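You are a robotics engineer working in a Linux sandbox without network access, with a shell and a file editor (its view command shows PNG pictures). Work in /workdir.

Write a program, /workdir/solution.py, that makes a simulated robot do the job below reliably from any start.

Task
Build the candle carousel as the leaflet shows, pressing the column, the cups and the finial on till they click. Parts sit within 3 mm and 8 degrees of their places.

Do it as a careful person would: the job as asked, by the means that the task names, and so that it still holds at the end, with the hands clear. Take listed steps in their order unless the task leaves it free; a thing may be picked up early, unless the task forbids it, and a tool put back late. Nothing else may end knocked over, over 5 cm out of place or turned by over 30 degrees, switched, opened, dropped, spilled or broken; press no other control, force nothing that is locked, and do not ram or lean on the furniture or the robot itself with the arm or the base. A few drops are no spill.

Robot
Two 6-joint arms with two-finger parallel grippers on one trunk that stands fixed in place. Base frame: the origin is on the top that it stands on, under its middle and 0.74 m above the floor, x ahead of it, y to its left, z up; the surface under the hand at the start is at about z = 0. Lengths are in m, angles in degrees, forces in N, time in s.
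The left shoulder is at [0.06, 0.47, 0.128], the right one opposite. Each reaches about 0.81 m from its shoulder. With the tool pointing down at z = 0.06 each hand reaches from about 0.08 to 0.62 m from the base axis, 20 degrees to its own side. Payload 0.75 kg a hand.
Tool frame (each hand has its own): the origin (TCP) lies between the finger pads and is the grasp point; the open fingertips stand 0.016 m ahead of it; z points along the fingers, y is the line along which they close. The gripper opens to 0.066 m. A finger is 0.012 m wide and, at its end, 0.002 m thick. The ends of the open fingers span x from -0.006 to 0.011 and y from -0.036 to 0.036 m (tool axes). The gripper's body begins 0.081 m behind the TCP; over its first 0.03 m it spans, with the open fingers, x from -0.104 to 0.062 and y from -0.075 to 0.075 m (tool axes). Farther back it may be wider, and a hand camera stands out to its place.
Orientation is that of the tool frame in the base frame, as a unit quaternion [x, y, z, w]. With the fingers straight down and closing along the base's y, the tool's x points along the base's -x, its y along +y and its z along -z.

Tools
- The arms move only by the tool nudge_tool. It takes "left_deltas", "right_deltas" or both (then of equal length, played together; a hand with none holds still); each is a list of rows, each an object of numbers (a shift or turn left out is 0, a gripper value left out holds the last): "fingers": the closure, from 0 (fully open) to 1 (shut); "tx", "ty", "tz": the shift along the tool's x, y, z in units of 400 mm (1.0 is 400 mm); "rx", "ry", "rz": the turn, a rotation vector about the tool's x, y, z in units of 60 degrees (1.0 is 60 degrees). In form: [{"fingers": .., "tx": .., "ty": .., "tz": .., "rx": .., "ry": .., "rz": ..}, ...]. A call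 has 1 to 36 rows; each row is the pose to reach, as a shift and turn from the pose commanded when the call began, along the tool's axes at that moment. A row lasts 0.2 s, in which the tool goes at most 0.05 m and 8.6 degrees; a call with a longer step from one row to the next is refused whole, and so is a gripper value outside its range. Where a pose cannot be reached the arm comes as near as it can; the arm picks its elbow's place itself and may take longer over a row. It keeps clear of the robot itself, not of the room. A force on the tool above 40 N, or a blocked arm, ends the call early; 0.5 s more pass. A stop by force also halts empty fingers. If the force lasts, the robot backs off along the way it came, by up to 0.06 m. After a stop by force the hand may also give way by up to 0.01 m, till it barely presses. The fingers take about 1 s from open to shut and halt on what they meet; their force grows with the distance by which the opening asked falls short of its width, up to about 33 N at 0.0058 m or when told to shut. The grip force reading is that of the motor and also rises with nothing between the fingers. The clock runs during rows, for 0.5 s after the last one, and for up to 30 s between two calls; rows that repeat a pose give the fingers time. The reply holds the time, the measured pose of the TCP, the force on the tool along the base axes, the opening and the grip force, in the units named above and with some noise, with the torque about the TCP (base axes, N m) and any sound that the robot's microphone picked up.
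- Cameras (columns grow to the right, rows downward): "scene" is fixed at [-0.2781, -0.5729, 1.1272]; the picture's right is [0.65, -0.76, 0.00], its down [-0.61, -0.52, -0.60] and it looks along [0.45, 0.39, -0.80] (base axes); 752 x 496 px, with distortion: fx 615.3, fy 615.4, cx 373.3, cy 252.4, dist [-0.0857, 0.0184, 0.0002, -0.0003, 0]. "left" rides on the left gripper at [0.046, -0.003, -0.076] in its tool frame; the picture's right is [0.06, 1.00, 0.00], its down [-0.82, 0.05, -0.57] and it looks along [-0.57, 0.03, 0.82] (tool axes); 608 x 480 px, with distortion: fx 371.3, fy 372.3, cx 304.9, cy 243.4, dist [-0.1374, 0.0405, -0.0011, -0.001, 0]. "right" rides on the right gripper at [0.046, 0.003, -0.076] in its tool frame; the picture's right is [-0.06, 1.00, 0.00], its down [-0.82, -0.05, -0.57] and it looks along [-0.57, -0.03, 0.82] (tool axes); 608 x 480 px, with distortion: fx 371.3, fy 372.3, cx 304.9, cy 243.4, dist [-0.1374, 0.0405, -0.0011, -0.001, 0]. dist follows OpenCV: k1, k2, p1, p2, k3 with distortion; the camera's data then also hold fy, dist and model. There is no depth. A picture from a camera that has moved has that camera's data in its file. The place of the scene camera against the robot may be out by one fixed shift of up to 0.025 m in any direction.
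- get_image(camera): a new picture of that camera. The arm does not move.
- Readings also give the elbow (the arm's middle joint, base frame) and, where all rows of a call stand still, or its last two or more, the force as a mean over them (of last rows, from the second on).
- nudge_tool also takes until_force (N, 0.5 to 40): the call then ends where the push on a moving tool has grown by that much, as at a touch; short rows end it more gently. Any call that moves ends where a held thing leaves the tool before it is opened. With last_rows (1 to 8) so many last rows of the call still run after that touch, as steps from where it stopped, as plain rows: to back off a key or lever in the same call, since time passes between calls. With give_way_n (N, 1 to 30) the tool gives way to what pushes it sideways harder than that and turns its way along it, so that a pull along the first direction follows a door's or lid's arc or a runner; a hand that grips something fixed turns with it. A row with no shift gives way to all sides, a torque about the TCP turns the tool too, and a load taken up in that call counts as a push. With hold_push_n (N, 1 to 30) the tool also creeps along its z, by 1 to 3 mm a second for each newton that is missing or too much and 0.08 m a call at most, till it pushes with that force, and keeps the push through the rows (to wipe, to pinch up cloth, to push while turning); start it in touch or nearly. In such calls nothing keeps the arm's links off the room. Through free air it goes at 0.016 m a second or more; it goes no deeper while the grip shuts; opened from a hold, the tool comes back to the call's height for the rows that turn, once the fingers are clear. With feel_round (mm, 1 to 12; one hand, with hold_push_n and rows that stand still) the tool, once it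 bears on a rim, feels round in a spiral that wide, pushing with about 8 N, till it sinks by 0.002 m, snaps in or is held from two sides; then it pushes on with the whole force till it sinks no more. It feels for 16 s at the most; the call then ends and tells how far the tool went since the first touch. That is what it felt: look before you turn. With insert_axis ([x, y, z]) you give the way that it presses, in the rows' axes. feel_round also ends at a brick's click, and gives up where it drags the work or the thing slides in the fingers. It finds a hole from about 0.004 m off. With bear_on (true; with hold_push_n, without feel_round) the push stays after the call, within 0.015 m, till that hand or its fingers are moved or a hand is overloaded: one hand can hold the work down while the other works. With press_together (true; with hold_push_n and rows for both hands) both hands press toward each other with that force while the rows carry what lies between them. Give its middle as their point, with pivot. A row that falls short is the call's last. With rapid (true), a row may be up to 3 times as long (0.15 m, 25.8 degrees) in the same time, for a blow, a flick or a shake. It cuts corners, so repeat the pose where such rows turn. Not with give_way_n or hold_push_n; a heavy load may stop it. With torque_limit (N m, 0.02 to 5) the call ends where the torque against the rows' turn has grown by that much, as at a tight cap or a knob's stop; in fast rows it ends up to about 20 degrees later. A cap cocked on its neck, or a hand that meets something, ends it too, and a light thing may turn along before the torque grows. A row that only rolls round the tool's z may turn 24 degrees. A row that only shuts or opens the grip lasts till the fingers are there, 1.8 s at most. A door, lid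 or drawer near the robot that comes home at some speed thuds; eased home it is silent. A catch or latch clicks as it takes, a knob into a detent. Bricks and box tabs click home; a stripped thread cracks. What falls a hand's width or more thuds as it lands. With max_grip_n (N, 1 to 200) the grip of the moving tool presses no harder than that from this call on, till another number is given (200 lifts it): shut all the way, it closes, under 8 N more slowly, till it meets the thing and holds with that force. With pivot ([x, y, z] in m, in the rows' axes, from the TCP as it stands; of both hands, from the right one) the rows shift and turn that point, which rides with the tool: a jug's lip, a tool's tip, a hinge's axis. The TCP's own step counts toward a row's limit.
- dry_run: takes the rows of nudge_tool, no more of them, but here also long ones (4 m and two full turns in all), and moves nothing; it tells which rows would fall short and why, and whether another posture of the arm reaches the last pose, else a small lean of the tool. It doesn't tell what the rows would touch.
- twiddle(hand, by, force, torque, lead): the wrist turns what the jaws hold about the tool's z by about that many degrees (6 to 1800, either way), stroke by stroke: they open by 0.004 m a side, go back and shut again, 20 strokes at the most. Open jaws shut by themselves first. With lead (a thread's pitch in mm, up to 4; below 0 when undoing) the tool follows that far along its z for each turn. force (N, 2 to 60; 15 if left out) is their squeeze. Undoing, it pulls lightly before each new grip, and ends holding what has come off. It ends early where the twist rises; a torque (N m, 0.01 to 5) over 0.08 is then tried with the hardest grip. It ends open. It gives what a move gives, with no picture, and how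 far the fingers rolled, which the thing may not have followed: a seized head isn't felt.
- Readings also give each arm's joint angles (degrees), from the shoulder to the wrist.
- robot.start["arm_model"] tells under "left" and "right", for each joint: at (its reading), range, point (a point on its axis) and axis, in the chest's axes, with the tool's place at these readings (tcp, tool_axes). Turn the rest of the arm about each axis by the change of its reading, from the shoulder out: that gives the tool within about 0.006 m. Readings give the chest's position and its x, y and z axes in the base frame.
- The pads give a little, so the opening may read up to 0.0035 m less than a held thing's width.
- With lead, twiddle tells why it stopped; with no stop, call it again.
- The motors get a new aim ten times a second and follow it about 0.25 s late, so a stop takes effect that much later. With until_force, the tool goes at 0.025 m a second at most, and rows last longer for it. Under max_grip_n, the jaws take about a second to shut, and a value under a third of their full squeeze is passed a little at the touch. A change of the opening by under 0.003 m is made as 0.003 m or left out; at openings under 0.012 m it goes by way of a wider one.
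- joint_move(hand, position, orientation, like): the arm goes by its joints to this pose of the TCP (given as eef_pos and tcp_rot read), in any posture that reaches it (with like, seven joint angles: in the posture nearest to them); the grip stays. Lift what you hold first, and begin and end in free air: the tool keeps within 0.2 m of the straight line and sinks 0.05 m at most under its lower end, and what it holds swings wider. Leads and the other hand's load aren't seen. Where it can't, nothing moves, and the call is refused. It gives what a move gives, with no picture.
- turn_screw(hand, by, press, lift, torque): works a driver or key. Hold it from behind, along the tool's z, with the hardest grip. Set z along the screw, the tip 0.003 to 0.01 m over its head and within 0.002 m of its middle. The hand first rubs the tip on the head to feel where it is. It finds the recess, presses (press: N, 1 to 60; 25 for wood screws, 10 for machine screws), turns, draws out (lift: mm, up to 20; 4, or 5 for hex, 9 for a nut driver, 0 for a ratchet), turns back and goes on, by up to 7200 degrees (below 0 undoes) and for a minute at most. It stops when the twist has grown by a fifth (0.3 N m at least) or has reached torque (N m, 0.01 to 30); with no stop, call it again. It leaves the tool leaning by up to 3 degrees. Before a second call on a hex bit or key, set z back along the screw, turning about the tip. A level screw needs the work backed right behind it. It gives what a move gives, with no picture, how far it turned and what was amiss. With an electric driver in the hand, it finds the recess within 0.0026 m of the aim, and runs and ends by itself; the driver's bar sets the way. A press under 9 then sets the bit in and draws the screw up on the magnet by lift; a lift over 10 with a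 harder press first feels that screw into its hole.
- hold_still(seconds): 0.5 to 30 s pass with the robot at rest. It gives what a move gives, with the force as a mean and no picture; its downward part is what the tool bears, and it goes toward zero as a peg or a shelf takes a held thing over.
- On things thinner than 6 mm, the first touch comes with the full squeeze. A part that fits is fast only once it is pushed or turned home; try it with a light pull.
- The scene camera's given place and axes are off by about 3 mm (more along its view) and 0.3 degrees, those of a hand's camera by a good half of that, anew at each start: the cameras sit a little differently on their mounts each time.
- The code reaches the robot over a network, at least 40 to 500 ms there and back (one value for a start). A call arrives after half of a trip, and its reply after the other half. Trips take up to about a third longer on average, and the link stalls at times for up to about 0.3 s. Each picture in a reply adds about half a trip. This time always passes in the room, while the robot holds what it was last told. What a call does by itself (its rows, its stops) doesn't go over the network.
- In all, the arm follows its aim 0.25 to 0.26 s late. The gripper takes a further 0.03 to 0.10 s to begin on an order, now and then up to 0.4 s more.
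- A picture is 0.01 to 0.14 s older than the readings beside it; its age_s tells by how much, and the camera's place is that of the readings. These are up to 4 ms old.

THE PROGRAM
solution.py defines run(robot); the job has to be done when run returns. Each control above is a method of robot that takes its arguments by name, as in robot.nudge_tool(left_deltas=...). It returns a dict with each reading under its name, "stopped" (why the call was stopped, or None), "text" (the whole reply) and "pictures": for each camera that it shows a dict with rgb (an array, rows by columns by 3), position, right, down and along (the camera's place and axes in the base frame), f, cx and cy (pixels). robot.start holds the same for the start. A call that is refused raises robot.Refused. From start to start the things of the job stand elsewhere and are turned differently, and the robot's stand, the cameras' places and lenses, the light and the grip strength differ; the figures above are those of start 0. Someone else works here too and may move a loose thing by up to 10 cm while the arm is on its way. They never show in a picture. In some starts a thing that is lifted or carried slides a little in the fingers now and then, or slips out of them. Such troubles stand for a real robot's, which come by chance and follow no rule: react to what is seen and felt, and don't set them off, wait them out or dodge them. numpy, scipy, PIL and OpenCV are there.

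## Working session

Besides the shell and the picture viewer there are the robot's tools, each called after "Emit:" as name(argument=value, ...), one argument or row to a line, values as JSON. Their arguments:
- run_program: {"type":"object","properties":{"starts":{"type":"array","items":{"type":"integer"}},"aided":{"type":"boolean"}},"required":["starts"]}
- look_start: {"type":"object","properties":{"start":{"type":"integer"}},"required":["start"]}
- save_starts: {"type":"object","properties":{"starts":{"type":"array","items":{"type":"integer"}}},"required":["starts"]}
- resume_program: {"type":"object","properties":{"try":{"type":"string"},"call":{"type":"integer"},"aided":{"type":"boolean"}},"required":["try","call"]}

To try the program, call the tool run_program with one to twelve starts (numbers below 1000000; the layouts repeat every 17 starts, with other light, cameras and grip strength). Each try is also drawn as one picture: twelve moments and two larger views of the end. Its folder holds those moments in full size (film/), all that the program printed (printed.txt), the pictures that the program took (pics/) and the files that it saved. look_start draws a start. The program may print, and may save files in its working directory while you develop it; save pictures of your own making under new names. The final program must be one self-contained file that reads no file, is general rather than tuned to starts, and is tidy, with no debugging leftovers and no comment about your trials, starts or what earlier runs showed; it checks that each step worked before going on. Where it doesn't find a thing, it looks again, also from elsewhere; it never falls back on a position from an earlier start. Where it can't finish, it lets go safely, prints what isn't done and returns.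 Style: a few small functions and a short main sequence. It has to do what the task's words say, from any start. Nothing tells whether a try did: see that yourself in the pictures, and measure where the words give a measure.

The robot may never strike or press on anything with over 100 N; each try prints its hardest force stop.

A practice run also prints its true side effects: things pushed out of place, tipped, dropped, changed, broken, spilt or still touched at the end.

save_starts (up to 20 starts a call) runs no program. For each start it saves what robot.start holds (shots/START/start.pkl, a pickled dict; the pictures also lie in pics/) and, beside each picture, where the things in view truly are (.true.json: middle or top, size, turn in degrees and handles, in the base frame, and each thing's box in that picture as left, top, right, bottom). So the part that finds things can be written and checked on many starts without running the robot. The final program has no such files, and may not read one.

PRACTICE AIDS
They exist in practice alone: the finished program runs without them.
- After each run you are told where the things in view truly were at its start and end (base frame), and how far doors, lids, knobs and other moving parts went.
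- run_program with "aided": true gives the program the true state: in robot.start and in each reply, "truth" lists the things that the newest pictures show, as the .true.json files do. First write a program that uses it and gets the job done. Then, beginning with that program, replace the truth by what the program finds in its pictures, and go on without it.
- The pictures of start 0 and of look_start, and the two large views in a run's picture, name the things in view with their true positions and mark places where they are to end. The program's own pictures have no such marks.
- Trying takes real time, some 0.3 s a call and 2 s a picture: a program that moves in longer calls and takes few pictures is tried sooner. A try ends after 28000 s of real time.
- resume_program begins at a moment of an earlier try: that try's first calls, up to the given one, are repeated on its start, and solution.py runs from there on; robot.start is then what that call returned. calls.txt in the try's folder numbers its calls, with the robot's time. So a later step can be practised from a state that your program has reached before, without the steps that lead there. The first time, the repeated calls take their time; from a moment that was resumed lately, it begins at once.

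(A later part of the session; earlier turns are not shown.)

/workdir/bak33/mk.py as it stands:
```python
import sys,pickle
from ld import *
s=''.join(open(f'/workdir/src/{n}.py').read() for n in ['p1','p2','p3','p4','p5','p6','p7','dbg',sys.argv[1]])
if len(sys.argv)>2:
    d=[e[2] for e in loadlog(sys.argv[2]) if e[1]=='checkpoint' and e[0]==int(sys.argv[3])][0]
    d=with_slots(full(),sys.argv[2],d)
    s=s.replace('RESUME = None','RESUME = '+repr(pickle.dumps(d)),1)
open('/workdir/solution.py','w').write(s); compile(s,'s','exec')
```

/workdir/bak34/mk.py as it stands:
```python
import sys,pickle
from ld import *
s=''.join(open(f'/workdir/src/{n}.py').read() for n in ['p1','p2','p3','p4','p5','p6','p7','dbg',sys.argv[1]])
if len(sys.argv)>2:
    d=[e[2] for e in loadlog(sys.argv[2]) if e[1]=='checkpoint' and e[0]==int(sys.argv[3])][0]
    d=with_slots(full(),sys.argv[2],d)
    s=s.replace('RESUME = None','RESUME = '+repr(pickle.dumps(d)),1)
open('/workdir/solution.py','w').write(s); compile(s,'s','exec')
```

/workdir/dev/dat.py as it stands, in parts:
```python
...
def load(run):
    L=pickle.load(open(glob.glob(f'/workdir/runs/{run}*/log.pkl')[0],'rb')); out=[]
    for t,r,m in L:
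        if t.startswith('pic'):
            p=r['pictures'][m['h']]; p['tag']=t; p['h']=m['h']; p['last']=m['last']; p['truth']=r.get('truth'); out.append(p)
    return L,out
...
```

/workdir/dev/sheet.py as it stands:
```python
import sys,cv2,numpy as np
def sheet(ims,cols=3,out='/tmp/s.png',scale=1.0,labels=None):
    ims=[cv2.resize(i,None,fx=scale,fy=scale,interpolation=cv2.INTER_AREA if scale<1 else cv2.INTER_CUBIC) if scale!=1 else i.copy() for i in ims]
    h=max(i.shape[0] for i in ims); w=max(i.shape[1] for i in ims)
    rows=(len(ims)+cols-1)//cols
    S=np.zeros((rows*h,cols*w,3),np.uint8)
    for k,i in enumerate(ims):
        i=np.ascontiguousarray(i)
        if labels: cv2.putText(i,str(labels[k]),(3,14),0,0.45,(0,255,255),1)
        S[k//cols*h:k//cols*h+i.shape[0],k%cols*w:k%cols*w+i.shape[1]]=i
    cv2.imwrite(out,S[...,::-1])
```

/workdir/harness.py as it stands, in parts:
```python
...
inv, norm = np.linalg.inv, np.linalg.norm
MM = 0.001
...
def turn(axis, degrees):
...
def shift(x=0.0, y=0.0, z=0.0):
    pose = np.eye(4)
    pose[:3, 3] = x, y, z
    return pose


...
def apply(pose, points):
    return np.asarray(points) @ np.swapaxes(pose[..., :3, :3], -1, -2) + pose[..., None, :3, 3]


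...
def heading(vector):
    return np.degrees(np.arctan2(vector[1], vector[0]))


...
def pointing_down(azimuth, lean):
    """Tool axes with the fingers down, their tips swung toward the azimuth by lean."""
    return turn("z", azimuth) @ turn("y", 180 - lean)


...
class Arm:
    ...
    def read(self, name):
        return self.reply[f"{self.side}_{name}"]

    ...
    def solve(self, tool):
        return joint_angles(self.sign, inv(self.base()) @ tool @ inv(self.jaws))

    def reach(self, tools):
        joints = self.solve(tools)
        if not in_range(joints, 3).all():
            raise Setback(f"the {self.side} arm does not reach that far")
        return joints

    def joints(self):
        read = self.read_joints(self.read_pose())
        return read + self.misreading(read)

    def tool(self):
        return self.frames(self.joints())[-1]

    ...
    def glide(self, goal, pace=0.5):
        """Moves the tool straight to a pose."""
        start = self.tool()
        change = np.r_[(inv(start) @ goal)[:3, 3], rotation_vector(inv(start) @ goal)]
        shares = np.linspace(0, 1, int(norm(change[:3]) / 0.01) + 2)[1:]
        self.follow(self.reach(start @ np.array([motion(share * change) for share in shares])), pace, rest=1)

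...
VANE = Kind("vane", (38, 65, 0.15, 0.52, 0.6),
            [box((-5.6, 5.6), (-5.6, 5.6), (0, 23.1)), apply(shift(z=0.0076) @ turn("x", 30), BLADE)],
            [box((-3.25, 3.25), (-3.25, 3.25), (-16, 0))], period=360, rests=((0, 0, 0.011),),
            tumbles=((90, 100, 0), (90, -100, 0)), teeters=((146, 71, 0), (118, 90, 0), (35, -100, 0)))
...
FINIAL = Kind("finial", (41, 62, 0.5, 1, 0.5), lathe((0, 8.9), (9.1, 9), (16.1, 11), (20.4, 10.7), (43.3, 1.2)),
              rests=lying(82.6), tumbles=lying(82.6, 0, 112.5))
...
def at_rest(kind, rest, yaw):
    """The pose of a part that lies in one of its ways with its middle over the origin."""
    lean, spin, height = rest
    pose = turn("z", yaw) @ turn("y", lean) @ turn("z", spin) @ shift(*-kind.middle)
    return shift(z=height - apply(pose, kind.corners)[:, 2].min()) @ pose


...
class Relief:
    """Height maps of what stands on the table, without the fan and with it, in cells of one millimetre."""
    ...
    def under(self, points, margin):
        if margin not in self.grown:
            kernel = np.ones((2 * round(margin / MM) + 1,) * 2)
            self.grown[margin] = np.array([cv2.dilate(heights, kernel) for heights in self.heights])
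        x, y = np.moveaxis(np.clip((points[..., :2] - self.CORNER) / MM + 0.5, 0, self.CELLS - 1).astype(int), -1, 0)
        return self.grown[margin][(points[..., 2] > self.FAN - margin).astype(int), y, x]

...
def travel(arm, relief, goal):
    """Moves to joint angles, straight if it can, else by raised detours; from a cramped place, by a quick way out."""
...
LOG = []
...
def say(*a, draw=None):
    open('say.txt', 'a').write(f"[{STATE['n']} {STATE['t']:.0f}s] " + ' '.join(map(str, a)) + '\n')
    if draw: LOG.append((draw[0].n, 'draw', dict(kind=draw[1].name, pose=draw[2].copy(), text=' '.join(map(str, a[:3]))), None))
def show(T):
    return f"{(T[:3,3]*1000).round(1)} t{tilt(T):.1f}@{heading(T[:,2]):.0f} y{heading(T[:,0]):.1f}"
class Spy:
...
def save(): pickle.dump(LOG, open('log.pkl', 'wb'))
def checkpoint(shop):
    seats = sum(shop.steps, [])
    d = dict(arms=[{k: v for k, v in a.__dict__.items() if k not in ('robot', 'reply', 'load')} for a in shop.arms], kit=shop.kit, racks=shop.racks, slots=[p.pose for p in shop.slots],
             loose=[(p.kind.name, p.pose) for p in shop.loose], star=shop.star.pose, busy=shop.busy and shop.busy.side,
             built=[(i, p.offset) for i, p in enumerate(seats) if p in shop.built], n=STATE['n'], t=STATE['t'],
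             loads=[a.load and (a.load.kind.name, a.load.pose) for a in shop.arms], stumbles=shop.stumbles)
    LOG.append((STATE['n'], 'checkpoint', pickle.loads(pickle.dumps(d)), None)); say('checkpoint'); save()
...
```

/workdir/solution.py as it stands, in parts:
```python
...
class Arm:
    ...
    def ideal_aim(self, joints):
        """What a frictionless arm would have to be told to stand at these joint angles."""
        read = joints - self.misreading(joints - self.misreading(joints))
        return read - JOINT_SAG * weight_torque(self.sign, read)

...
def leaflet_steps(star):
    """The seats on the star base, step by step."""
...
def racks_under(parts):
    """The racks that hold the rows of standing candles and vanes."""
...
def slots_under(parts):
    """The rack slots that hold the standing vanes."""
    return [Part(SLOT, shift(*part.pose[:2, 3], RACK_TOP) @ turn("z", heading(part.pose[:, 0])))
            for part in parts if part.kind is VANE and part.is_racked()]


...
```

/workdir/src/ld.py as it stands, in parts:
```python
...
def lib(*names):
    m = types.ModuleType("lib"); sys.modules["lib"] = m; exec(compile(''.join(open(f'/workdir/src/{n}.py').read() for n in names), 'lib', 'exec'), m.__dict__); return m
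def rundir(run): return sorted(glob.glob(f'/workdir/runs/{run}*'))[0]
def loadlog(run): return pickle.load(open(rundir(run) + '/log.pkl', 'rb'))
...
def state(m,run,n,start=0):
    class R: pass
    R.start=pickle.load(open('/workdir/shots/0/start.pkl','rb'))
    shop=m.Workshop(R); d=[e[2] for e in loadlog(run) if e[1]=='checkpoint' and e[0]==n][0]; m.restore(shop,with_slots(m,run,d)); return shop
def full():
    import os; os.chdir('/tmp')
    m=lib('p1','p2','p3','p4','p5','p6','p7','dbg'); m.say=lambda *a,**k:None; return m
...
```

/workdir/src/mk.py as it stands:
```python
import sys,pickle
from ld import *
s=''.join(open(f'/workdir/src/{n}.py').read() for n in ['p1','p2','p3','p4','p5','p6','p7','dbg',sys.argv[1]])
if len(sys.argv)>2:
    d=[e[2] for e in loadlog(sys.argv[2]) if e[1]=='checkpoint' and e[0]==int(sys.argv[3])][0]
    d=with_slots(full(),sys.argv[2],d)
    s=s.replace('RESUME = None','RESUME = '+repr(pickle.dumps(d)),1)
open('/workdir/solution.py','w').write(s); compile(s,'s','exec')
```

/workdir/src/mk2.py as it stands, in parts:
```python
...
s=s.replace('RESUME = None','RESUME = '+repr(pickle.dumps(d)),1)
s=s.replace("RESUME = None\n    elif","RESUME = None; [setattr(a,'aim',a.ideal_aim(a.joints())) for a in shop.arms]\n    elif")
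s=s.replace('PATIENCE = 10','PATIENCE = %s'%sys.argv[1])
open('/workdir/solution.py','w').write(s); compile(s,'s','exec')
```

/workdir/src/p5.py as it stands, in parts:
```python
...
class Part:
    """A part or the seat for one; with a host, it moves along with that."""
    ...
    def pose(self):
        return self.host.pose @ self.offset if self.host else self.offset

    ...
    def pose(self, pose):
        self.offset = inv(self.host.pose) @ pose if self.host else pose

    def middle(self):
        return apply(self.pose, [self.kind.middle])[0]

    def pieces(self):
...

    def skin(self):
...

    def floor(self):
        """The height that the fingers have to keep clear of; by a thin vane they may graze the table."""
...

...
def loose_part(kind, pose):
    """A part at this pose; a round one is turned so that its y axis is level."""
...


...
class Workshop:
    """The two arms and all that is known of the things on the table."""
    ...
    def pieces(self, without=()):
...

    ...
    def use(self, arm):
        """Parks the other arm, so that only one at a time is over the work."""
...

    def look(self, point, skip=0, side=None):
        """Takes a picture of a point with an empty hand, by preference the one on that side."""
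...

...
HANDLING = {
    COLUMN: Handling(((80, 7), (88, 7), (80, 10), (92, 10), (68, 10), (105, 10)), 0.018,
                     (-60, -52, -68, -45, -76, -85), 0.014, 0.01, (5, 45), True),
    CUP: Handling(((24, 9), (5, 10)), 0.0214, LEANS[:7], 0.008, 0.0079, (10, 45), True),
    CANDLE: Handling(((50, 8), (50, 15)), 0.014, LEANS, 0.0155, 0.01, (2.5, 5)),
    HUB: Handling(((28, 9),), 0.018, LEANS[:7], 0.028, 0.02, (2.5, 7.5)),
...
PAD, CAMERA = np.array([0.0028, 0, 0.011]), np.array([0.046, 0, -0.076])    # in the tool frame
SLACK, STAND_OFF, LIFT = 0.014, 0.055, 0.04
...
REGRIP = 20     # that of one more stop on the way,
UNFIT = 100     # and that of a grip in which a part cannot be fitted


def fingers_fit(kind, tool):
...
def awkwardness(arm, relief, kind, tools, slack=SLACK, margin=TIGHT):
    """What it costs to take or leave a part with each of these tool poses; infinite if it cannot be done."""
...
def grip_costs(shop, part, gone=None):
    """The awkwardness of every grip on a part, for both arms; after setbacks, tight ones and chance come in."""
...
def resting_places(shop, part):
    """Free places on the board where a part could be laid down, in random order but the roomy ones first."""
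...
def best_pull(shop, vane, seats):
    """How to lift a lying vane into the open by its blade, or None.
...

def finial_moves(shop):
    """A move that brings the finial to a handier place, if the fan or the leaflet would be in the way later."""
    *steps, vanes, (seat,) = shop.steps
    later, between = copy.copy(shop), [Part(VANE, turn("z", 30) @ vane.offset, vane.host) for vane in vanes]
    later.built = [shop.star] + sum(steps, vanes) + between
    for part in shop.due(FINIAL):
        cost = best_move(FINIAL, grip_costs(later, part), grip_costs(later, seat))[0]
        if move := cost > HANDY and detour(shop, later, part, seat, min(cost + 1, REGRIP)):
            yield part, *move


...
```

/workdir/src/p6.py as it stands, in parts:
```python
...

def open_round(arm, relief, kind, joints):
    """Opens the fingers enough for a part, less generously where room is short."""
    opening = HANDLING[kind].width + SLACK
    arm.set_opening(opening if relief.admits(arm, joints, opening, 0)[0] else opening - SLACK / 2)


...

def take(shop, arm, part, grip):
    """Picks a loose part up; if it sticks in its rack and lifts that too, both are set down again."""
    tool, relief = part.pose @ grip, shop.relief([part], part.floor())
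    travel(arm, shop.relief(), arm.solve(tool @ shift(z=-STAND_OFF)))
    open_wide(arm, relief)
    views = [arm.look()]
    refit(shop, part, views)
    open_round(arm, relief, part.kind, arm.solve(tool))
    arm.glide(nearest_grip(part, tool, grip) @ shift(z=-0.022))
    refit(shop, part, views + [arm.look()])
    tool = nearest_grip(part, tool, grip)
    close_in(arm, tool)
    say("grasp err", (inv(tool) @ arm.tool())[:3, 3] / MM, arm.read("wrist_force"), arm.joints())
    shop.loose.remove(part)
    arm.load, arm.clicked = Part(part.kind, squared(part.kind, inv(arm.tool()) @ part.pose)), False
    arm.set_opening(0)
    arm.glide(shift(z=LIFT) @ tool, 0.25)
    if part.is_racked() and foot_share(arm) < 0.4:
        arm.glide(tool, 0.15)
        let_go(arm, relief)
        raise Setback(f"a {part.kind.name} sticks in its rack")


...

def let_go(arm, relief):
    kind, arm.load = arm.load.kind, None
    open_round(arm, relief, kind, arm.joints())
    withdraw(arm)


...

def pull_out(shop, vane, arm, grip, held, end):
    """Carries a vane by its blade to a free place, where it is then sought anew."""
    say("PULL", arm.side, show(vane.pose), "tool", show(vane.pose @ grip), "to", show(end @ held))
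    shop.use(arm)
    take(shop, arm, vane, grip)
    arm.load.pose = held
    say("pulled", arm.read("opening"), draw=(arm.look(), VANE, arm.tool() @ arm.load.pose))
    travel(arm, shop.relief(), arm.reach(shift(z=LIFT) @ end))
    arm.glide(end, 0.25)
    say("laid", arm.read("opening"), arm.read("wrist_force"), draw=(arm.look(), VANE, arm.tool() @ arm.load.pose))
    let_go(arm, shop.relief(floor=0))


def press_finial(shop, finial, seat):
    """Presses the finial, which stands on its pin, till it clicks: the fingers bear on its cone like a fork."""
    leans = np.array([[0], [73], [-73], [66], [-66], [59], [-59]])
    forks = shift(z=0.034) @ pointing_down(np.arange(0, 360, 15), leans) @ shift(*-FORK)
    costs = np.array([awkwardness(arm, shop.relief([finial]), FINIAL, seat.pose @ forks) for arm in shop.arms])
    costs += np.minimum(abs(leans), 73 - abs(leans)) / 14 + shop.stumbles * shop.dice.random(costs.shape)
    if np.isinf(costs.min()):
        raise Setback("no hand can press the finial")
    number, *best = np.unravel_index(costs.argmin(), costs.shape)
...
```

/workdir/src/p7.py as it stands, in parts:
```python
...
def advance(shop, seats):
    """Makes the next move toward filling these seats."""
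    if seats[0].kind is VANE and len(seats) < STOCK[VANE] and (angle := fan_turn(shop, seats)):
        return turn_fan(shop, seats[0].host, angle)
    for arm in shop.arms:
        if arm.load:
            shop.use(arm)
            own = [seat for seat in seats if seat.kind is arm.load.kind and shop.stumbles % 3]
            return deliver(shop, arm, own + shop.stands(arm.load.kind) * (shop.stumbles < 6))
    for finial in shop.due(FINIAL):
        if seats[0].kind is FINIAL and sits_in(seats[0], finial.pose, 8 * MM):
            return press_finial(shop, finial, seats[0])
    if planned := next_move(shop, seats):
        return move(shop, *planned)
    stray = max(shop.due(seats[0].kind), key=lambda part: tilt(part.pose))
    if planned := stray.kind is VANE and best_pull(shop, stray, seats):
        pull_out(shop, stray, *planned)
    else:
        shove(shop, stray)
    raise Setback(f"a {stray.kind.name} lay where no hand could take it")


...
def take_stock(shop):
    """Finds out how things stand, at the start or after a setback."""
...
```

View /tmp/g481.png

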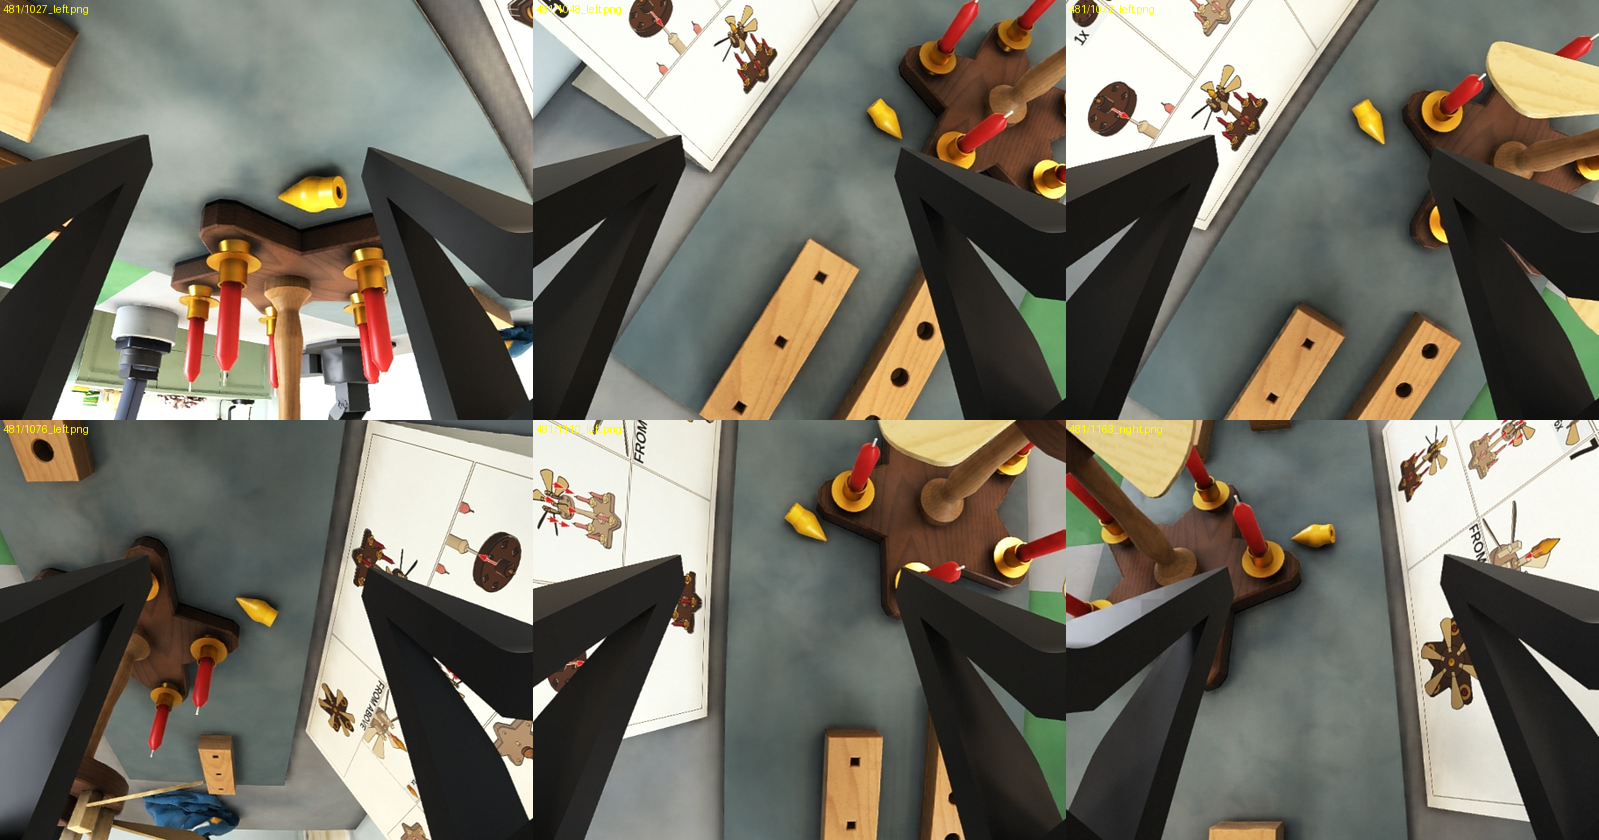

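```bash
cd /workdir/src; cat > t73.py <<'E'
from ld import *
import time
m=full(); MM=1e-3
shop=state(m,'039_start452',930)
seats=sum(shop.steps,[]); shop.built=[shop.star]+seats[:-1]; shop.loose=[]; shop.stumbles=1
for a in shop.arms: a.load=None
print(m.show(shop.star.pose), shop.kit)
F=m.FINIAL; rng=np.random.default_rng(1); rel=shop.relief()
def skewed(part,yaw):
    c=m.apply(part.pose,[[0,0,0.0182 if abs(yaw)<80 else 0.0217]])[0]; h=m.heading(part.pose[:,2])
    return m.shift(*c)@m.pointing_down(np.array([[h+yaw],[h+yaw+180]]),np.arange(-75,76,15))@m.shift(-m.PAD[0],0,-0.010)
rows=[]; t=time.time()
while len(rows)<300:
    r,b,y=rng.uniform([0.05,0,0],[0.19,360,360]); p=shop.star.pose[:2,3]+r*np.array([np.cos(np.radians(b)),np.sin(np.radians(b))])
    if p[0]<shop.kit[0]-0.11: continue
    part=m.loose_part(F,m.shift(*p,m.BOARD)@m.at_rest(F,F.rests[0],y))
    if m.Relief(shop.pieces(),0,shop.kit[0]+m.LEAFLET).under(part.skin(),0).max()>0.015 and shop.relief(floor=0).under(part.skin(),0).max()>0.015: continue
    shop.loose=[part]
    row=[r,b,np.isfinite(m.grip_costs(shop,part)).any()]
    relief=shop.relief([part],part.floor())
    for yaw in (0,20,40,60,90):
        tools=np.array([skewed(part,s*yaw) for s in (1,-1)])
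        slack={0:14,20:15,40:18,60:24,90:33}[yaw]*MM
        row.append(any(np.isfinite(m.awkwardness(a,relief,F,tools,slack)).any() for a in shop.arms))
    shop.loose=[]
    rows.append(row)
R=np.array(rows,float); print(time.time()-t)
bad=R[R[:,2]==0]; print(len(bad),'of',len(R)); print('rescued by yaw 0,20,40,60,90',bad[:,3:].mean(0), 'any',bad[:,3:].max(1).mean(),'20|90',bad[:,[4,7]].max(1).mean(),'40|90',bad[:,[4,5,7]].max(1).mean())
print(bad[bad[:,3:].max(1)==0][:,:2]*[1000,1])
E
python t73.py
```

```text
[334.2   6.9  13.8] t0.2@26 y-0.2 [0.3 0. ]
81.75653386116028
78 of 300
rescued by yaw 0,20,40,60,90 [0.  0.2 0.4 0.5 0.3] any 0.782051282051282 20|90 0.47435897435897434 40|90 0.6282051282051282
[[ 94.  112.7]
 [127.5 333.3]
 [101.5  90.6]
 [110.6  98.4]
 [ 85.3 102.8]
 [102.  311. ]
 [138.  359.8]
 [ 97.9 338.5]
 [ 94.9 166.3]
 [100.1 178.2]
 [101.  316.8]
 [107.7 171.1]
 [102.5  98.7]
 [ 91.3 171.5]
 [104.6 181.9]
 [120.7 323.3]
 [ 96.6 317.2]]
```

```bash
cd /workdir; mkdir -p bak42; cp src/p[1-7].py bak42/; cd src; python - <<'E'
import re
def sub(f,a,b):
    s=open(f).read(); assert s.count(a)==1,(f,a,s.count(a)); open(f,'w').write(s.replace(a,b))
sub('p5.py','''def finial_moves(shop):''','''def best_pinch(shop, finial):
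    """How to lift a lying finial into the open with the fingers askew or on its ends, or None.

    Gives the arm, its grip, the finial's pose in the hand, the last tool pose and the slack that the fingers need."""
    centre, spins = shift(*apply(finial.pose, [[0, 0, 0.02]])[0]), turn("z", np.arange(0, 360, 45))
    relief, options = shop.relief([finial], finial.floor()), [(UNFIT, None)]
    for place in itertools.islice(resting_places(shop, finial), 20):
        carries = shift(*place.middle()[:2], centre[2, 3]) @ spins @ inv(centre)
        then = max(grip_costs(shop, Part(FINIAL, pose), finial).min() for pose in carries[:4] @ finial.pose)
        for arm, (skew, risk) in itertools.product(shop.arms, SKEWS.items()):
            azimuths = heading(finial.pose[:, 2]) + np.array([skew, -skew, 180 + skew, 180 - skew])[:, None]
            tools = (centre @ pointing_down(azimuths, np.arange(-75, 76, 15)) @ shift(*-PAD)).reshape(-1, 4, 4)
            slack = SLACK + 0.021 * np.sin(np.radians(skew)) ** 2
            taking = awkwardness(arm, relief, FINIAL, tools, slack)
            held, ends = inv(tools[taking.argmin()]) @ finial.pose, shift(z=5 * MM) @ carries @ tools[taking.argmin()]
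            costs = taking.min() + risk + awkwardness(arm, relief, FINIAL, ends, slack) + min(then, REGRIP)
            options.append((costs.min(), (arm, inv(held), held, ends[costs.argmin()], slack)))
    return min(options, key=lambda option: option[0])[1]


def finial_moves(shop):''')
sub('p5.py','''UNFIT = 100     # and that of a grip in which a part cannot be fitted
''','''UNFIT = 100     # and that of a grip in which a part cannot be fitted
SKEWS = {20: 0, 90: 1, 40: 2, 60: 5}    # the costs of pinching the finial so many degrees askew
''')
sub('p6.py','''def open_round(arm, relief, kind, joints):
    """Opens the fingers enough for a part, less generously where room is short."""
    opening = HANDLING[kind].width + SLACK
''','''def open_round(arm, relief, kind, joints, slack):
    """Opens the fingers enough for a part, less generously where room is short."""
    opening = HANDLING[kind].width + slack
''')
sub('p6.py','def take(shop, arm, part, grip):','def take(shop, arm, part, grip, slack=SLACK):')
sub('p6.py','open_round(arm, relief, part.kind, arm.solve(tool))','open_round(arm, relief, part.kind, arm.solve(tool), slack)')
sub('p6.py','def let_go(arm, relief):','def let_go(arm, relief, slack=SLACK):')
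sub('p6.py','open_round(arm, relief, kind, arm.joints())','open_round(arm, relief, kind, arm.joints(), slack)')
s=open('p6.py').read(); a=s.index('def pull_out'); b=s.index('def press_finial')
s=s[:a]+'''def pull_out(shop, part, arm, grip, held, end, slack=SLACK):
    """Carries a part in a makeshift grip to a free place, where it is then sought anew."""
    say("PULL", arm.side, show(part.pose), "tool", show(part.pose @ grip), "to", show(end @ held), slack)
    shop.use(arm)
    take(shop, arm, part, grip, slack)
    arm.load.pose = held
    say("pulled", arm.read("opening"), draw=(arm.look(), part.kind, arm.tool() @ arm.load.pose))
    travel(arm, shop.relief(), arm.reach(shift(z=LIFT) @ end))
    arm.glide(end, 0.25)
    say("laid", arm.read("opening"), arm.read("wrist_force"), draw=(arm.look(), part.kind, arm.tool() @ arm.load.pose))
    let_go(arm, shop.relief(floor=0), slack)


'''+s[b:]
open('p6.py','w').write(s)
sub('p7.py','''    if planned := stray.kind is VANE and best_pull(shop, stray, seats):
''','''    plan = {VANE: functools.partial(best_pull, seats=seats), FINIAL: best_pinch}.get(stray.kind)
    if planned := plan and plan(shop, stray):
''')
E
grep -n "open_round(" p[1-7].py
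cat > x12.py <<'E'
RESUME = None
def run(robot):
    try:
        shop = Workshop(Spy(robot)); take_stock(shop)
    finally: save()
    raise SystemExit('practice only')
E
python mk.py x12
```

```text
p6.py:125:def open_round(arm, relief, kind, joints, slack):
p6.py:148:    open_round(arm, relief, part.kind, arm.solve(tool), slack)
p6.py:172:    open_round(arm, relief, kind, arm.joints(), slack)
```

Emit:
resume_program(
  try="042_start481",
  call=0,
  aided=true,
)

```text
refused: call: 1 to 1202 in that try
```

```bash
cd /workdir; cp final_v2.py solution.py; ls -t runs | head -3; sed -n 960,1016p runs/042_start481/calls.txt | awk '{printf "%s:%s:%s ", $1,$2,$4}'
```

```text
042_start486
042_start489
042_start481
960:1395.5:nudge_tool 961:1397.5:nudge_tool 962:1399.2:nudge_tool 963:1399.3:get_image 964:1404.2:nudge_tool 965:1405.8:nudge_tool 966:1406.9:nudge_tool 967:1407.0:get_image 968:1411.1:nudge_tool 969:1413.6:nudge_tool 970:1414.6:nudge_tool 971:1418.7:nudge_tool 972:1420.7:nudge_tool 973:1420.9:get_image 974:1424.9:nudge_tool 975:1426.9:nudge_tool 976:1427.8:joint_move 977:1431.8:nudge_tool 978:1433.2:nudge_tool 979:1433.3:get_image 980:1439.3:nudge_tool 981:1440.7:nudge_tool 982:1441.6:joint_move 983:1445.5:nudge_tool 984:1447.5:nudge_tool 985:1447.6:get_image 986:1450.2:nudge_tool 987:1450.3:get_image 988:1458.2:nudge_tool 989:1460.3:nudge_tool 990:1461.5:nudge_tool 991:1462.5:nudge_tool 992:1463.8:nudge_tool 993:1464.8:nudge_tool 994:1468.6:nudge_tool 995:1469.7:nudge_tool 996:1471.7:nudge_tool 997:1475.6:nudge_tool 998:1476.8:nudge_tool 999:1478.9:nudge_tool 1000:1482.5:nudge_tool 1001:1482.6:get_image 1002:1486.2:nudge_tool 1003:1487.0:joint_move 1004:1490.5:nudge_tool 1005:1490.6:get_image 1006:1496.5:nudge_tool 1007:1497.4:joint_move 1008:1501.2:nudge_tool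 1009:1503.3:nudge_tool 1010:1503.4:get_image 1011:1508.2:nudge_tool 1012:1512.0:nudge_tool 1013:1513.6:nudge_tool 1014:1513.7:get_image 1015:1519.9:nudge_tool 1016:1524.0:nudge_tool 
```

```bash
cd /workdir/src; sed -n 156,176p p1.py; cat > x12.py <<'E'
RESUME = None
def run(robot):
    try:
        spy = Spy(robot)
        spy.start = {**robot.hold_still(seconds=0.5), 'pictures': {s: robot.get_image(camera=s)['pictures'][s] for s in ('left', 'right')}}
        shop = Workshop(spy); take_stock(shop)
    finally: save()
E
python mk.py x12
```

```text
class Arm:
    """One arm, moved and read in true poses: its calibration, sag and friction are allowed for."""

    def __init__(self, robot, side):
        self.robot, self.side, self.reply = robot, side, robot.start
        self.sign = -1 if side == "left" else 1
        self.shoulder = shift(0.06, -0.47 * self.sign, 0.128)
        self.zero = np.zeros(3)                     # how far the position readings are off the camera's given places
        self.mount = inv(self.read_pose()) @ camera_pose(robot.start["pictures"][side])
        self.errors = np.zeros(len(ERROR_SPREAD))   # joint offsets, joint give, base pose, camera pose
        self.jaws = np.eye(4)                       # the fingers' true frame on the wrist's tool frame
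        self.trim, self.rising = np.zeros(6), np.zeros(6, bool)
        self.load, self.clicked = None, False       # the part in the hand, posed in the tool frame
        self.hold_known = True                      # whether the last picture showed the load as it is posed
        self.aim, self.aim_known = self.read_joints(self.read_pose()), False

    def read(self, name):
        return self.reply[f"{self.side}_{name}"]

    def read_pose(self):
        rotation = Rotation.from_quat(self.read("tcp_rot")).as_rotvec(degrees=True)
```

Emit:
resume_program(
  try="042_start481",
  call=1,
  aided=true,
)

```text
start 481: the program ran to its end; ended at 213 s after 103 calls; force stops 0; side effects: none; picture: runs/043_start481/film.png
truly, at the start (base frame, m): star base middle [0.337, 0.008, 0.03], turned -90.0 degrees; carousel candle middle [0.303, 0.371, 0.059], turned -90.0 degrees; carousel candle middle [0.303, 0.327, 0.059], turned -90.0 degrees; carousel candle middle [0.303, 0.283, 0.059], turned -90.0 degrees; carousel candle middle [0.303, 0.239, 0.059], turned -90.0 degrees; carousel candle middle [0.303, 0.195, 0.059], turned -90.0 degrees; fan hub middle [0.468, -0.127, 0.033], turned -90.0 degrees; fan vane middle [0.443, 0.37, 0.041], turned 0.0 degrees; fan vane middle [0.443, 0.308, 0.04], turned 0.0 degrees; fan vane middle [0.443, 0.246, 0.041], turned 0.0 degrees; fan vane middle [0.443, -0.23, 0.041], turned 0.0 degrees; fan vane middle [0.443, -0.292, 0.041], turned 0.0 degrees; fan vane middle [0.443, -0.354, 0.041], turned 0.0 degrees; centre column middle [0.512, -0.049, 0.024], turned 16.0 degrees; candle cup middle [0.169, -0.3, 0.015], turned -100.0 degrees; candle cup middle [0.326, -0.16, 0.027], turned -152.0 degrees
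truly, at the end (base frame, m): star base middle [0.337, 0.008, 0.03], turned -90.0 degrees; carousel candle middle [0.303, 0.371, 0.059], turned -90.0 degrees; carousel candle middle [0.303, 0.327, 0.059], turned -90.0 degrees; carousel candle middle [0.303, 0.283, 0.059], turned -90.0 degrees; carousel candle middle [0.303, 0.239, 0.059], turned -90.0 degrees; carousel candle middle [0.303, 0.195, 0.059], turned -90.0 degrees; fan hub middle [0.468, -0.127, 0.033], turned -90.0 degrees; fan vane middle [0.443, 0.37, 0.041], turned 0.0 degrees; fan vane middle [0.443, 0.308, 0.04], turned 0.0 degrees; fan vane middle [0.443, 0.246, 0.041], turned 0.0 degrees; fan vane middle [0.443, -0.23, 0.041], turned 0.0 degrees; fan vane middle [0.443, -0.292, 0.041], turned 0.0 degrees; fan vane middle [0.443, -0.354, 0.041], turned 0.0 degrees; centre column middle [0.512, -0.049, 0.024], turned 16.0 degrees; candle cup middle [0.169, -0.3, 0.015], turned -100.0 degrees; candle cup middle [0.326, -0.16, 0.027], turned -152.0 degrees
```

```bash
cd /workdir; cp final_v2.py solution.py; ls -t runs | head -3; tail -3 runs/043*/say.txt
```

```text
043_start481
042_start486
042_start489
[99 213s] confirm finial 0.86 0.48 3 [515.6 174.2  19.6] t78.4@136 y135.6
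[99 213s] search [ 0.2 -0.2  0. ] 0 [] 
[99 213s] [322.9  10.4  12. ] t0.0@0 y-0.0 {'column': 0, 'cup': 0, 'candle': 0, 'hub': 0, 'vane': 0, 'finial': 0} [array([ 0.3,  0.1, -0.6]), array([-0.3,  0.4,  0.8])]
```

```bash
cd /workdir/src; cat > x13.py <<'E'
FORCED = [None, 90, 60, 40, 20, 90]
ALL_SKEWS = dict(SKEWS)
_next_move = next_move
def next_move(shop, seats):
    if FORCED:
        skew = FORCED.pop(0)
        SKEWS.clear(); SKEWS.update({skew: 0} if skew else ALL_SKEWS)
        shop.stumbles = 1
        if skew: return None
    else: SKEWS.update(ALL_SKEWS)
    return _next_move(shop, seats)
E
cat > mk3.py <<'E'
import sys,pickle
from ld import *
m=full()
s=''.join(open(f'/workdir/src/{n}.py').read() for n in ['p1','p2','p3','p4','p5','p6','p7','dbg',sys.argv[1]])
d=[e[2] for e in loadlog('043_start481') if e[1]=='checkpoint'][0]
seats=sum(m.leaflet_steps(m.Part(m.STAR,np.eye(4))),[])
d['built']=[(i,p.offset) for i,p in enumerate(seats[:-1])]
d['loose']=[]; d['busy']='left'; d['setback']=True; d['stumbles']=1
for a in d['arms']: a['aim_known']=False
s=s.replace('RESUME = None','RESUME = '+repr(pickle.dumps(d)),1)
s=s.replace("RESUME = None\n    elif","RESUME = None; [setattr(a,'aim',a.ideal_aim(a.joints())) for a in shop.arms]\n    elif")
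open('/workdir/solution.py','w').write(s); compile(s,'s','exec')
E
cat > t74.py <<'E'
from ld import *
import time
m=full()
n=[e[0] for e in loadlog('043_start481') if e[1]=='checkpoint'][0]
shop=state(m,'043_start481',n); seats=sum(shop.steps,[]); shop.built=[shop.star]+seats[:-1]; shop.stumbles=1
shop.steps[3][0].offset=shop.steps[3][0].offset@m.turn('z',150)
F=m.FINIAL; s=shop.star.pose[:2,3]
for dx,dy,yaw in [(0.087,0.06,130),(0.11,0.07,150),(0.125,0.04,170),(0.12,0.03,175)]:
    part=m.loose_part(F,m.shift(*s+[dx,dy],m.BOARD)@m.at_rest(F,F.rests[0],yaw)); shop.loose=[part]
    t=time.time(); r=m.best_pinch(shop,part)
    print(m.show(part.pose),np.isfinite(m.grip_costs(shop,part)).any(),round(time.time()-t,1),r and (r[0].side,m.show(part.pose@r[1]),m.show(r[3]@r[2]),r[4]))
E
python t74.py; python mk3.py x13
```

```text
Traceback (most recent call last):
  File "/workdir/src/t74.py", line 4, in <module>
    n=[e[0] for e in loadlog('043_start481') if e[1]=='checkpoint'][0]
      ~~~~~~~~~~~~~~~~~~~~~~~~~~~~~~~~~~~~~~~~~~~~~~~~~~~~~~~~~~~~~^^^
IndexError: list index out of range
Traceback (most recent call last):
  File "/workdir/src/mk3.py", line 5, in <module>
    d=[e[2] for e in loadlog('043_start481') if e[1]=='checkpoint'][0]
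      ~~~~~~~~~~~~~~~~~~~~~~~~~~~~~~~~~~~~~~~~~~~~~~~~~~~~~~~~~~~~~^^^
IndexError: list index out of range
```

```bash
cd /workdir/src; cat x3.py; grep -n "zero\b" p1.py p3.py p4.py; sed -n 175,182p p1.py; sed -n 157,181p p4.py; grep -n "def look" -A10 p1.py; grep confirm ../runs/043*/say.txt | tail -22 | cut -c1-90
```

```text
RESUME = None
_run, _take_stock = run, take_stock
def take_stock(shop):
    global RESUME
    if RESUME: restore(shop, pickle.loads(RESUME)); RESUME = None
    elif shop.built: checkpoint(shop); LOG[-1][2]['setback'] = True
    if not STATE.pop('skip', False): _take_stock(shop); checkpoint(shop)
def run(robot):
    try: _run(Spy(robot))
    except Exception: say(traceback.format_exc()[-900:]); print('CRASH')
    finally: save()
p1.py:163:        self.zero = np.zeros(3)                     # how far the position readings are off the camera's given places
p1.py:177:        return motion(np.r_[self.read("eef_pos") - self.zero, rotation])
p1.py:185:        self.zero, self.aim_known = self.zero - shifts[3:], False
p1.py:243:        marks = [*np.flatnonzero(np.diff(np.r_[0, np.cumsum(length / pace) // 1])[:-1]) + 1] + [-1] * (1 + rest)
p1.py:319:                hand=self.side, position=(pose[:3, 3] + self.zero).tolist(), like=np.insert(aim, 2, 0).tolist(),
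p3.py:196:    return change(state), found.sum() / max(len(found), 20), np.count_nonzero(slopes[:, 6]) / total
p3.py:220:    for label in 1 + np.flatnonzero(stats[1:, 4] > 250):
p4.py:89:    usable = np.flatnonzero(relief.admits(arm, joints, arm.read("opening"), 2 * ROOMY))
p4.py:108:            seen = np.flatnonzero(gaps.min(1) < 0.018)
p4.py:174:        seen = np.flatnonzero(gaps.min(1) < 2.5)
    def read_pose(self):
        rotation = Rotation.from_quat(self.read("tcp_rot")).as_rotvec(degrees=True)
        return motion(np.r_[self.read("eef_pos") - self.zero, rotation])

    def align(self, views):
        """Tells the camera's mount from the readings' fixed shift, by views with the hand turned many ways."""
        reads, cameras = np.array([view.read for view in views]), np.array([view.given for view in views])
        terms = np.c_[reads[:, :3, :3].reshape(-1, 3), np.tile(np.eye(3), (len(views), 1))]
def calibrate(arms, relief, seed):
    """Learns how each arm truly stands from many views of the star's pins; gives the star's pose."""
    star, first = spot_star(arms, relief)
    views = []
    for arm, count in [(first, 12), (arms[arms[0] is first], 12), (first, 1)]:
        for joints in varied_viewpoints(arm, relief, star[:3, 3] + [0, 0, 0.03], count, seed):
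            travel(arm, relief, joints)
            views.append(arm.look())
        travel(arm, relief, PARKED)
    for arm in arms:
        arm.align([view for view in views if view.arm is arm])
    spots = [pin_spots(view) for view in views]
    matches = [match_pins(view, own, heading(star[:, 0])) for view, own in zip(views, spots)]
    star = fit_calibration(arms, views, [match and match[1:] for match in matches], star)
    matches = []
    for view, own in zip(views, spots):
        gaps = norm(view.project(apply(star, PIN_TOPS))[:, None] - np.r_[own, [[-99, -99]]], axis=2)
        seen = np.flatnonzero(gaps.min(1) < 2.5)
        matches.append((seen, own[gaps.argmin(1)[seen]]) if len(seen) >= 3 else None)
    if not matches[-1] or max(matches[:12].count(None), matches[12:].count(None)) > 5:
        raise Setback("the views of the star base do not agree")
    star = fit_calibration(arms, views, matches, star)
    for arm in arms:
        arm.jaws = arm.jaws @ shift(*fingertip_offset([view for view in views if view.arm is arm]))
    return star
326:    def look(self):
327-        picture = self.robot.get_image(camera=self.side)["pictures"][self.side]
328-        return View(picture, self)
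[99 213s] confirm cup 1.15 0.59 3 [ 315.3 -244.1   17.4] t62.0@117 y108.1
[99 213s] confirm cup 1.14 0.53 3 [ 327.  -165.5   14.7] t47.2@130 y129.4
[99 213s] confirm cup 1.11 0.91 2 [ 164.2 -298.     0.7] t0.9@-96 y-0.8
[99 213s] confirm cup 1.07 0.81 3 [ 201.4 -215.5    7.1] t38.7@-175 y-167.9
[99 213s] confirm cup 1.02 0.46 3 [ 302.1 -242.6   17.6] t62.6@51 y60.1
[99 213s] confirm cup 0.97 0.42 2 [165.5 -77.9  10.6] t55.5@-58 y-68.7
[99 213s] confirm cup 0.86 0.45 2 [ 174.1 -302.8   10.4] t60.9@139 y141.0
[99 213s] confirm candle 1.20 0.68 5 [298.6 198.4  20.7] t1.6@-169 y2.2
[99 213s] confirm candle 1.19 0.61 4 [300.1 289.8  20.5] t5.5@-122 y2.4
[99 213s] confirm candle 1.18 0.98 1 [301.2 329.7  18.9] t3.8@-169 y0.2
[99 213s] confirm candle 1.08 0.86 1 [300.3 376.1  20. ] t4.2@-140 y-0.4
[99 213s] confirm candle 1.05 0.63 4 [298.9 242.2  21.1] t1.6@-178 y1.2
[99 213s] confirm hub 1.23 0.90 2 [ 463.1 -125.    12. ] t0.6@89 y-0.4
[99 213s] confirm vane 1.24 0.75 6 [397.2 310.6  40.8] t2.8@19 y0.2
[99 213s] confirm vane 1.20 0.76 5 [397.  248.9  40.5] t2.6@13 y-0.1
[99 213s] confirm vane 1.19 0.73 4 [396.9 373.   41.2] t2.9@-14 y-0.1
[99 213s] confirm vane 1.18 0.92 2 [ 397.9 -228.6   38. ] t2.4@16 y-0.1
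[99 213s] confirm vane 1.11 0.89 1 [ 399.2 -291.1   37.5] t3.1@18 y-0.3
[99 213s] confirm vane 0.94 0.78 1 [ 398.2 -352.3   39.6] t3.8@13 y-0.6
[99 213s] confirm vane 0.47 0.13 2 [500.4  83.7  35.1] t2.8@51 y82.1
[99 213s] confirm finial 1.24 0.84 3 [491.6 197.7  21.7] t84.3@-45 y-41.0
[99 213s] confirm finial 0.86 0.48 3 [515.6 174.2  19.6] t78.4@136 y135.6
```

```bash
cd /workdir/src; cat > mkd.py <<'E'
from ld import *
def made(m):
    L=loadlog('043_start481')
    class R: start=pickle.load(open('/workdir/shots/0/start.pkl','rb'))
    shop=m.Workshop(R)
    for a in shop.arms:
        vs=[e for e in L if e[1]=='view' and e[2]['side']==a.side]; v=vs[-1][2]
        a.mount,a.errors,a.jaws=v['mount'],v['errors'],v['jaws']
        zs=[]
        for e in vs:
            r=[x[3] for x in L if x[1]=='get_image' and x[0]==e[0]][0]
            zs.append(np.array(r[a.side+'_eef_pos'])-(e[2]['given']@m.inv(a.mount))[:3,3])
        a.zero=np.mean(zs,0)
    shop.star.pose=m.shift(.3229,.0104,.012); shop.kit=shop.star.pose[:2,3]
    P=[m.Part(m.CANDLE,m.shift(.299,.198+.044*i,.02)) for i in range(5)]+[m.Part(m.VANE,m.shift(.3975,y,.0407)) for y in (.249,.3106,.373,-.2286,-.291,-.3523)]
    shop.racks,shop.slots=m.racks_under(P),m.slots_under(P)
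    seats=sum(shop.steps,[]); shop.built=[shop.star]+seats[:-1]; shop.stumbles=1; shop.busy=shop.arms[0]
    return shop
E
cat > mk3.py <<'E'
import sys,pickle
from mkd import *
m=full(); shop=made(m); m.checkpoint(shop); d=m.LOG[-1][2]; d['setback']=True
s=''.join(open(f'/workdir/src/{n}.py').read() for n in ['p1','p2','p3','p4','p5','p6','p7','dbg','x3',sys.argv[1]])
s=s.replace('RESUME = None','RESUME = '+repr(pickle.dumps(d)),1)
s=s.replace("RESUME = None\n    elif","RESUME = None; [setattr(a,'aim',a.ideal_aim(a.joints())) for a in shop.arms]\n    elif")
open('/workdir/solution.py','w').write(s); compile(s,'s','exec')
E
cat > t74.py <<'E'
from mkd import *
import time
m=full(); shop=made(m); print([a.zero*1000 for a in shop.arms])
shop.steps[3][0].offset=shop.steps[3][0].offset@m.turn('z',150)
F=m.FINIAL; s=shop.star.pose[:2,3]
for dx,dy,yaw in [(0.087,0.06,130),(0.11,0.07,150),(0.125,0.04,170),(0.12,0.03,175)]:
    part=m.loose_part(F,m.shift(*s+[dx,dy],m.BOARD)@m.at_rest(F,F.rests[0],yaw)); shop.loose=[part]
    t=time.time(); r=m.best_pinch(shop,part)
    print(m.show(part.pose),np.isfinite(m.grip_costs(shop,part)).any(),round(time.time()-t,1),r and (r[0].side,m.show(part.pose@r[1]),m.show(r[3]@r[2]),r[4]))
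E
python t74.py; python mk3.py x13
```

```text
Traceback (most recent call last):
  File "/workdir/src/t74.py", line 3, in <module>
    m=full(); shop=made(m); print([a.zero*1000 for a in shop.arms])
                   ~~~~^^^
  File "/workdir/src/mkd.py", line 12, in made
    zs.append(np.array(r[a.side+'_eef_pos'])-(e[2]['given']@m.inv(a.mount))[:3,3])
                       ~^^^^^^^^^^^^^^^^^^^
KeyError: 'left_eef_pos'
Traceback (most recent call last):
  File "/workdir/src/mk3.py", line 3, in <module>
    m=full(); shop=made(m); m.checkpoint(shop); d=m.LOG[-1][2]; d['setback']=True
                   ~~~~^^^
  File "/workdir/src/mkd.py", line 12, in made
    zs.append(np.array(r[a.side+'_eef_pos'])-(e[2]['given']@m.inv(a.mount))[:3,3])
                       ~^^^^^^^^^^^^^^^^^^^
KeyError: 'left_eef_pos'
```

```bash
cd /workdir/src; sed -i "s/r=\[x\[3\] for x in L if x\[1\]=='get_image' and x\[0\]==e\[0\]\]\[0\]/r=[x[3] for x in L if x[3] and a.side+'_eef_pos' in x[3] and x[0]<=e[0]][-1]/" mkd.py; python t74.py; python mk3.py x13
```

```text
[array([ 0.8, -0.3, -0.1]), array([0.2, 1.3, 0.4])]
[423.7  54.   20.8] t82.6@130 y130.0 False 8.5 ('left', '[417.   74.2  31.5] t150.0@-140 y-140.0', '[482.7 130.7  25.8] t82.6@175 y175.0', np.float64(0.035))
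[451.5  69.7  20.8] t82.6@150 y150.0 True 8.4 ('left', '[437.2  84.6  33.2] t135.0@-120 y60.0', '[214.6 300.1  25.8] t82.6@-30 y-30.0', np.float64(0.035))
[469.   46.7  20.8] t82.6@170 y170.0 False 7.9 ('left', '[450.5  55.8  33.2] t135.0@-100 y80.0', '[454.3 150.7  25.8] t82.6@170 y170.0', np.float64(0.035))
[464.3  38.5  20.8] t82.6@175 y175.0 False 8.5 ('left', '[445.   46.   33.2] t135.0@-95 y85.0', '[495.6 267.3  25.8] t82.6@175 y175.0', np.float64(0.035))
```

```bash
cd /workdir/src; python - <<'E'
def sub(f,a,b):
    s=open(f).read(); assert s.count(a)==1,(f,a,s.count(a)); open(f,'w').write(s.replace(a,b))
sub('p5.py','''        then = max(grip_costs(shop, Part(FINIAL, pose), finial).min() for pose in carries[:4] @ finial.pose)
''','''        onward = [np.sort(grip_costs(shop, Part(FINIAL, carry @ finial.pose), finial), None) for carry in carries[:4]]
        then = np.minimum(onward, REGRIP)[:, :40].mean()
''')
sub('p5.py',"slack) + min(then, REGRIP)","slack) + then")
E
python t74.py; python mk3.py x13
```

```text
[array([ 0.8, -0.3, -0.1]), array([0.2, 1.3, 0.4])]
[423.7  54.   20.8] t82.6@130 y130.0 False 9.0 ('left', '[417.   74.2  31.5] t150.0@-140 y-140.0', '[244.4 231.6  25.8] t82.6@-95 y-95.0', np.float64(0.035))
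[451.5  69.7  20.8] t82.6@150 y150.0 True 7.9 ('left', '[437.2  84.6  33.2] t135.0@-120 y60.0', '[214.6 300.1  25.8] t82.6@-30 y-30.0', np.float64(0.035))
[469.   46.7  20.8] t82.6@170 y170.0 False 8.3 ('left', '[450.5  55.8  33.2] t135.0@-100 y80.0', '[ 262.4 -190.5   25.8] t82.6@-145 y-145.0', np.float64(0.035))
[464.3  38.5  20.8] t82.6@175 y175.0 False 7.9 ('left', '[445.   46.   33.2] t135.0@-95 y85.0', '[ 279.5 -180.2   25.8] t82.6@-140 y-140.0', np.float64(0.035))
```

Emit:
resume_program(
  try="042_start481",
  call=987,
  aided=true,
)

```text
start 481: the program ran to its end; ended at 2233 s after 313 calls; force stops 0; side effects: none; picture: runs/044_start481/film.png
truly, at the start (base frame, m): star base middle [0.337, 0.008, 0.03], turned -90.0 degrees; carousel candle middle [0.303, 0.371, 0.059], turned -90.0 degrees; carousel candle middle [0.303, 0.327, 0.059], turned -90.0 degrees; carousel candle middle [0.303, 0.283, 0.059], turned -90.0 degrees; carousel candle middle [0.303, 0.239, 0.059], turned -90.0 degrees; carousel candle middle [0.303, 0.195, 0.059], turned -90.0 degrees; fan hub middle [0.468, -0.127, 0.033], turned -90.0 degrees; fan vane middle [0.443, 0.37, 0.041], turned 0.0 degrees; fan vane middle [0.443, 0.308, 0.04], turned 0.0 degrees; fan vane middle [0.443, 0.246, 0.041], turned 0.0 degrees; fan vane middle [0.443, -0.23, 0.041], turned 0.0 degrees; fan vane middle [0.443, -0.292, 0.041], turned 0.0 degrees; fan vane middle [0.443, -0.354, 0.041], turned 0.0 degrees; centre column middle [0.512, -0.049, 0.024], turned 16.0 degrees; candle cup middle [0.169, -0.3, 0.015], turned -100.0 degrees; candle cup middle [0.326, -0.16, 0.027], turned -152.0 degrees
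truly, at the end (base frame, m): star base middle [0.337, 0.007, 0.03], turned -90.0 degrees; carousel candle middle [0.26, -0.042, 0.086], turned 44.0 degrees; carousel candle middle [0.26, 0.057, 0.087], turned 79.0 degrees; carousel candle middle [0.412, 0.007, 0.086], turned 22.0 degrees; carousel candle middle [0.354, 0.088, 0.086], turned 157.0 degrees; carousel candle middle [0.355, -0.073, 0.086], turned -136.0 degrees; fan hub middle [0.328, 0.007, 0.207], turned 150.0 degrees; fan vane middle [0.266, -0.028, 0.203], turned -150.0 degrees; fan vane middle [0.389, -0.029, 0.208], turned -30.0 degrees; fan vane middle [0.329, 0.079, 0.206], turned 90.0 degrees; fan vane middle [0.267, 0.044, 0.203], turned 149.0 degrees; fan vane middle [0.39, 0.042, 0.209], turned 30.0 degrees; fan vane middle [0.327, -0.064, 0.205], turned -90.0 degrees; centre column middle [0.328, 0.008, 0.124], turned -140.0 degrees; candle cup middle [0.26, 0.057, 0.049], turned -7.0 degrees; candle cup middle [0.354, -0.072, 0.049], turned 10.0 degrees
Setback: a finial lay where no hand could take it
Setback: a finial lay where no hand could take it
Setback: a finial lay where no hand could take it
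Setback: a finial lay where no hand could take it
Setback: a finial lay where no hand could take it
Setback: a finial lay where no hand could take it
Setback: a finial lay where no hand could take it
Setback: a finial lay where no hand could take it
Setback: a finial lay where no hand could take it
Setback: a finial lay where no hand could take it
Setback: a finial lay where no hand could take it
Setback: a finial lay where no hand could take it
Setback: a finial lay where no hand could take it
Setback: a finial lay where no hand could take it
Not fitted: finial
```

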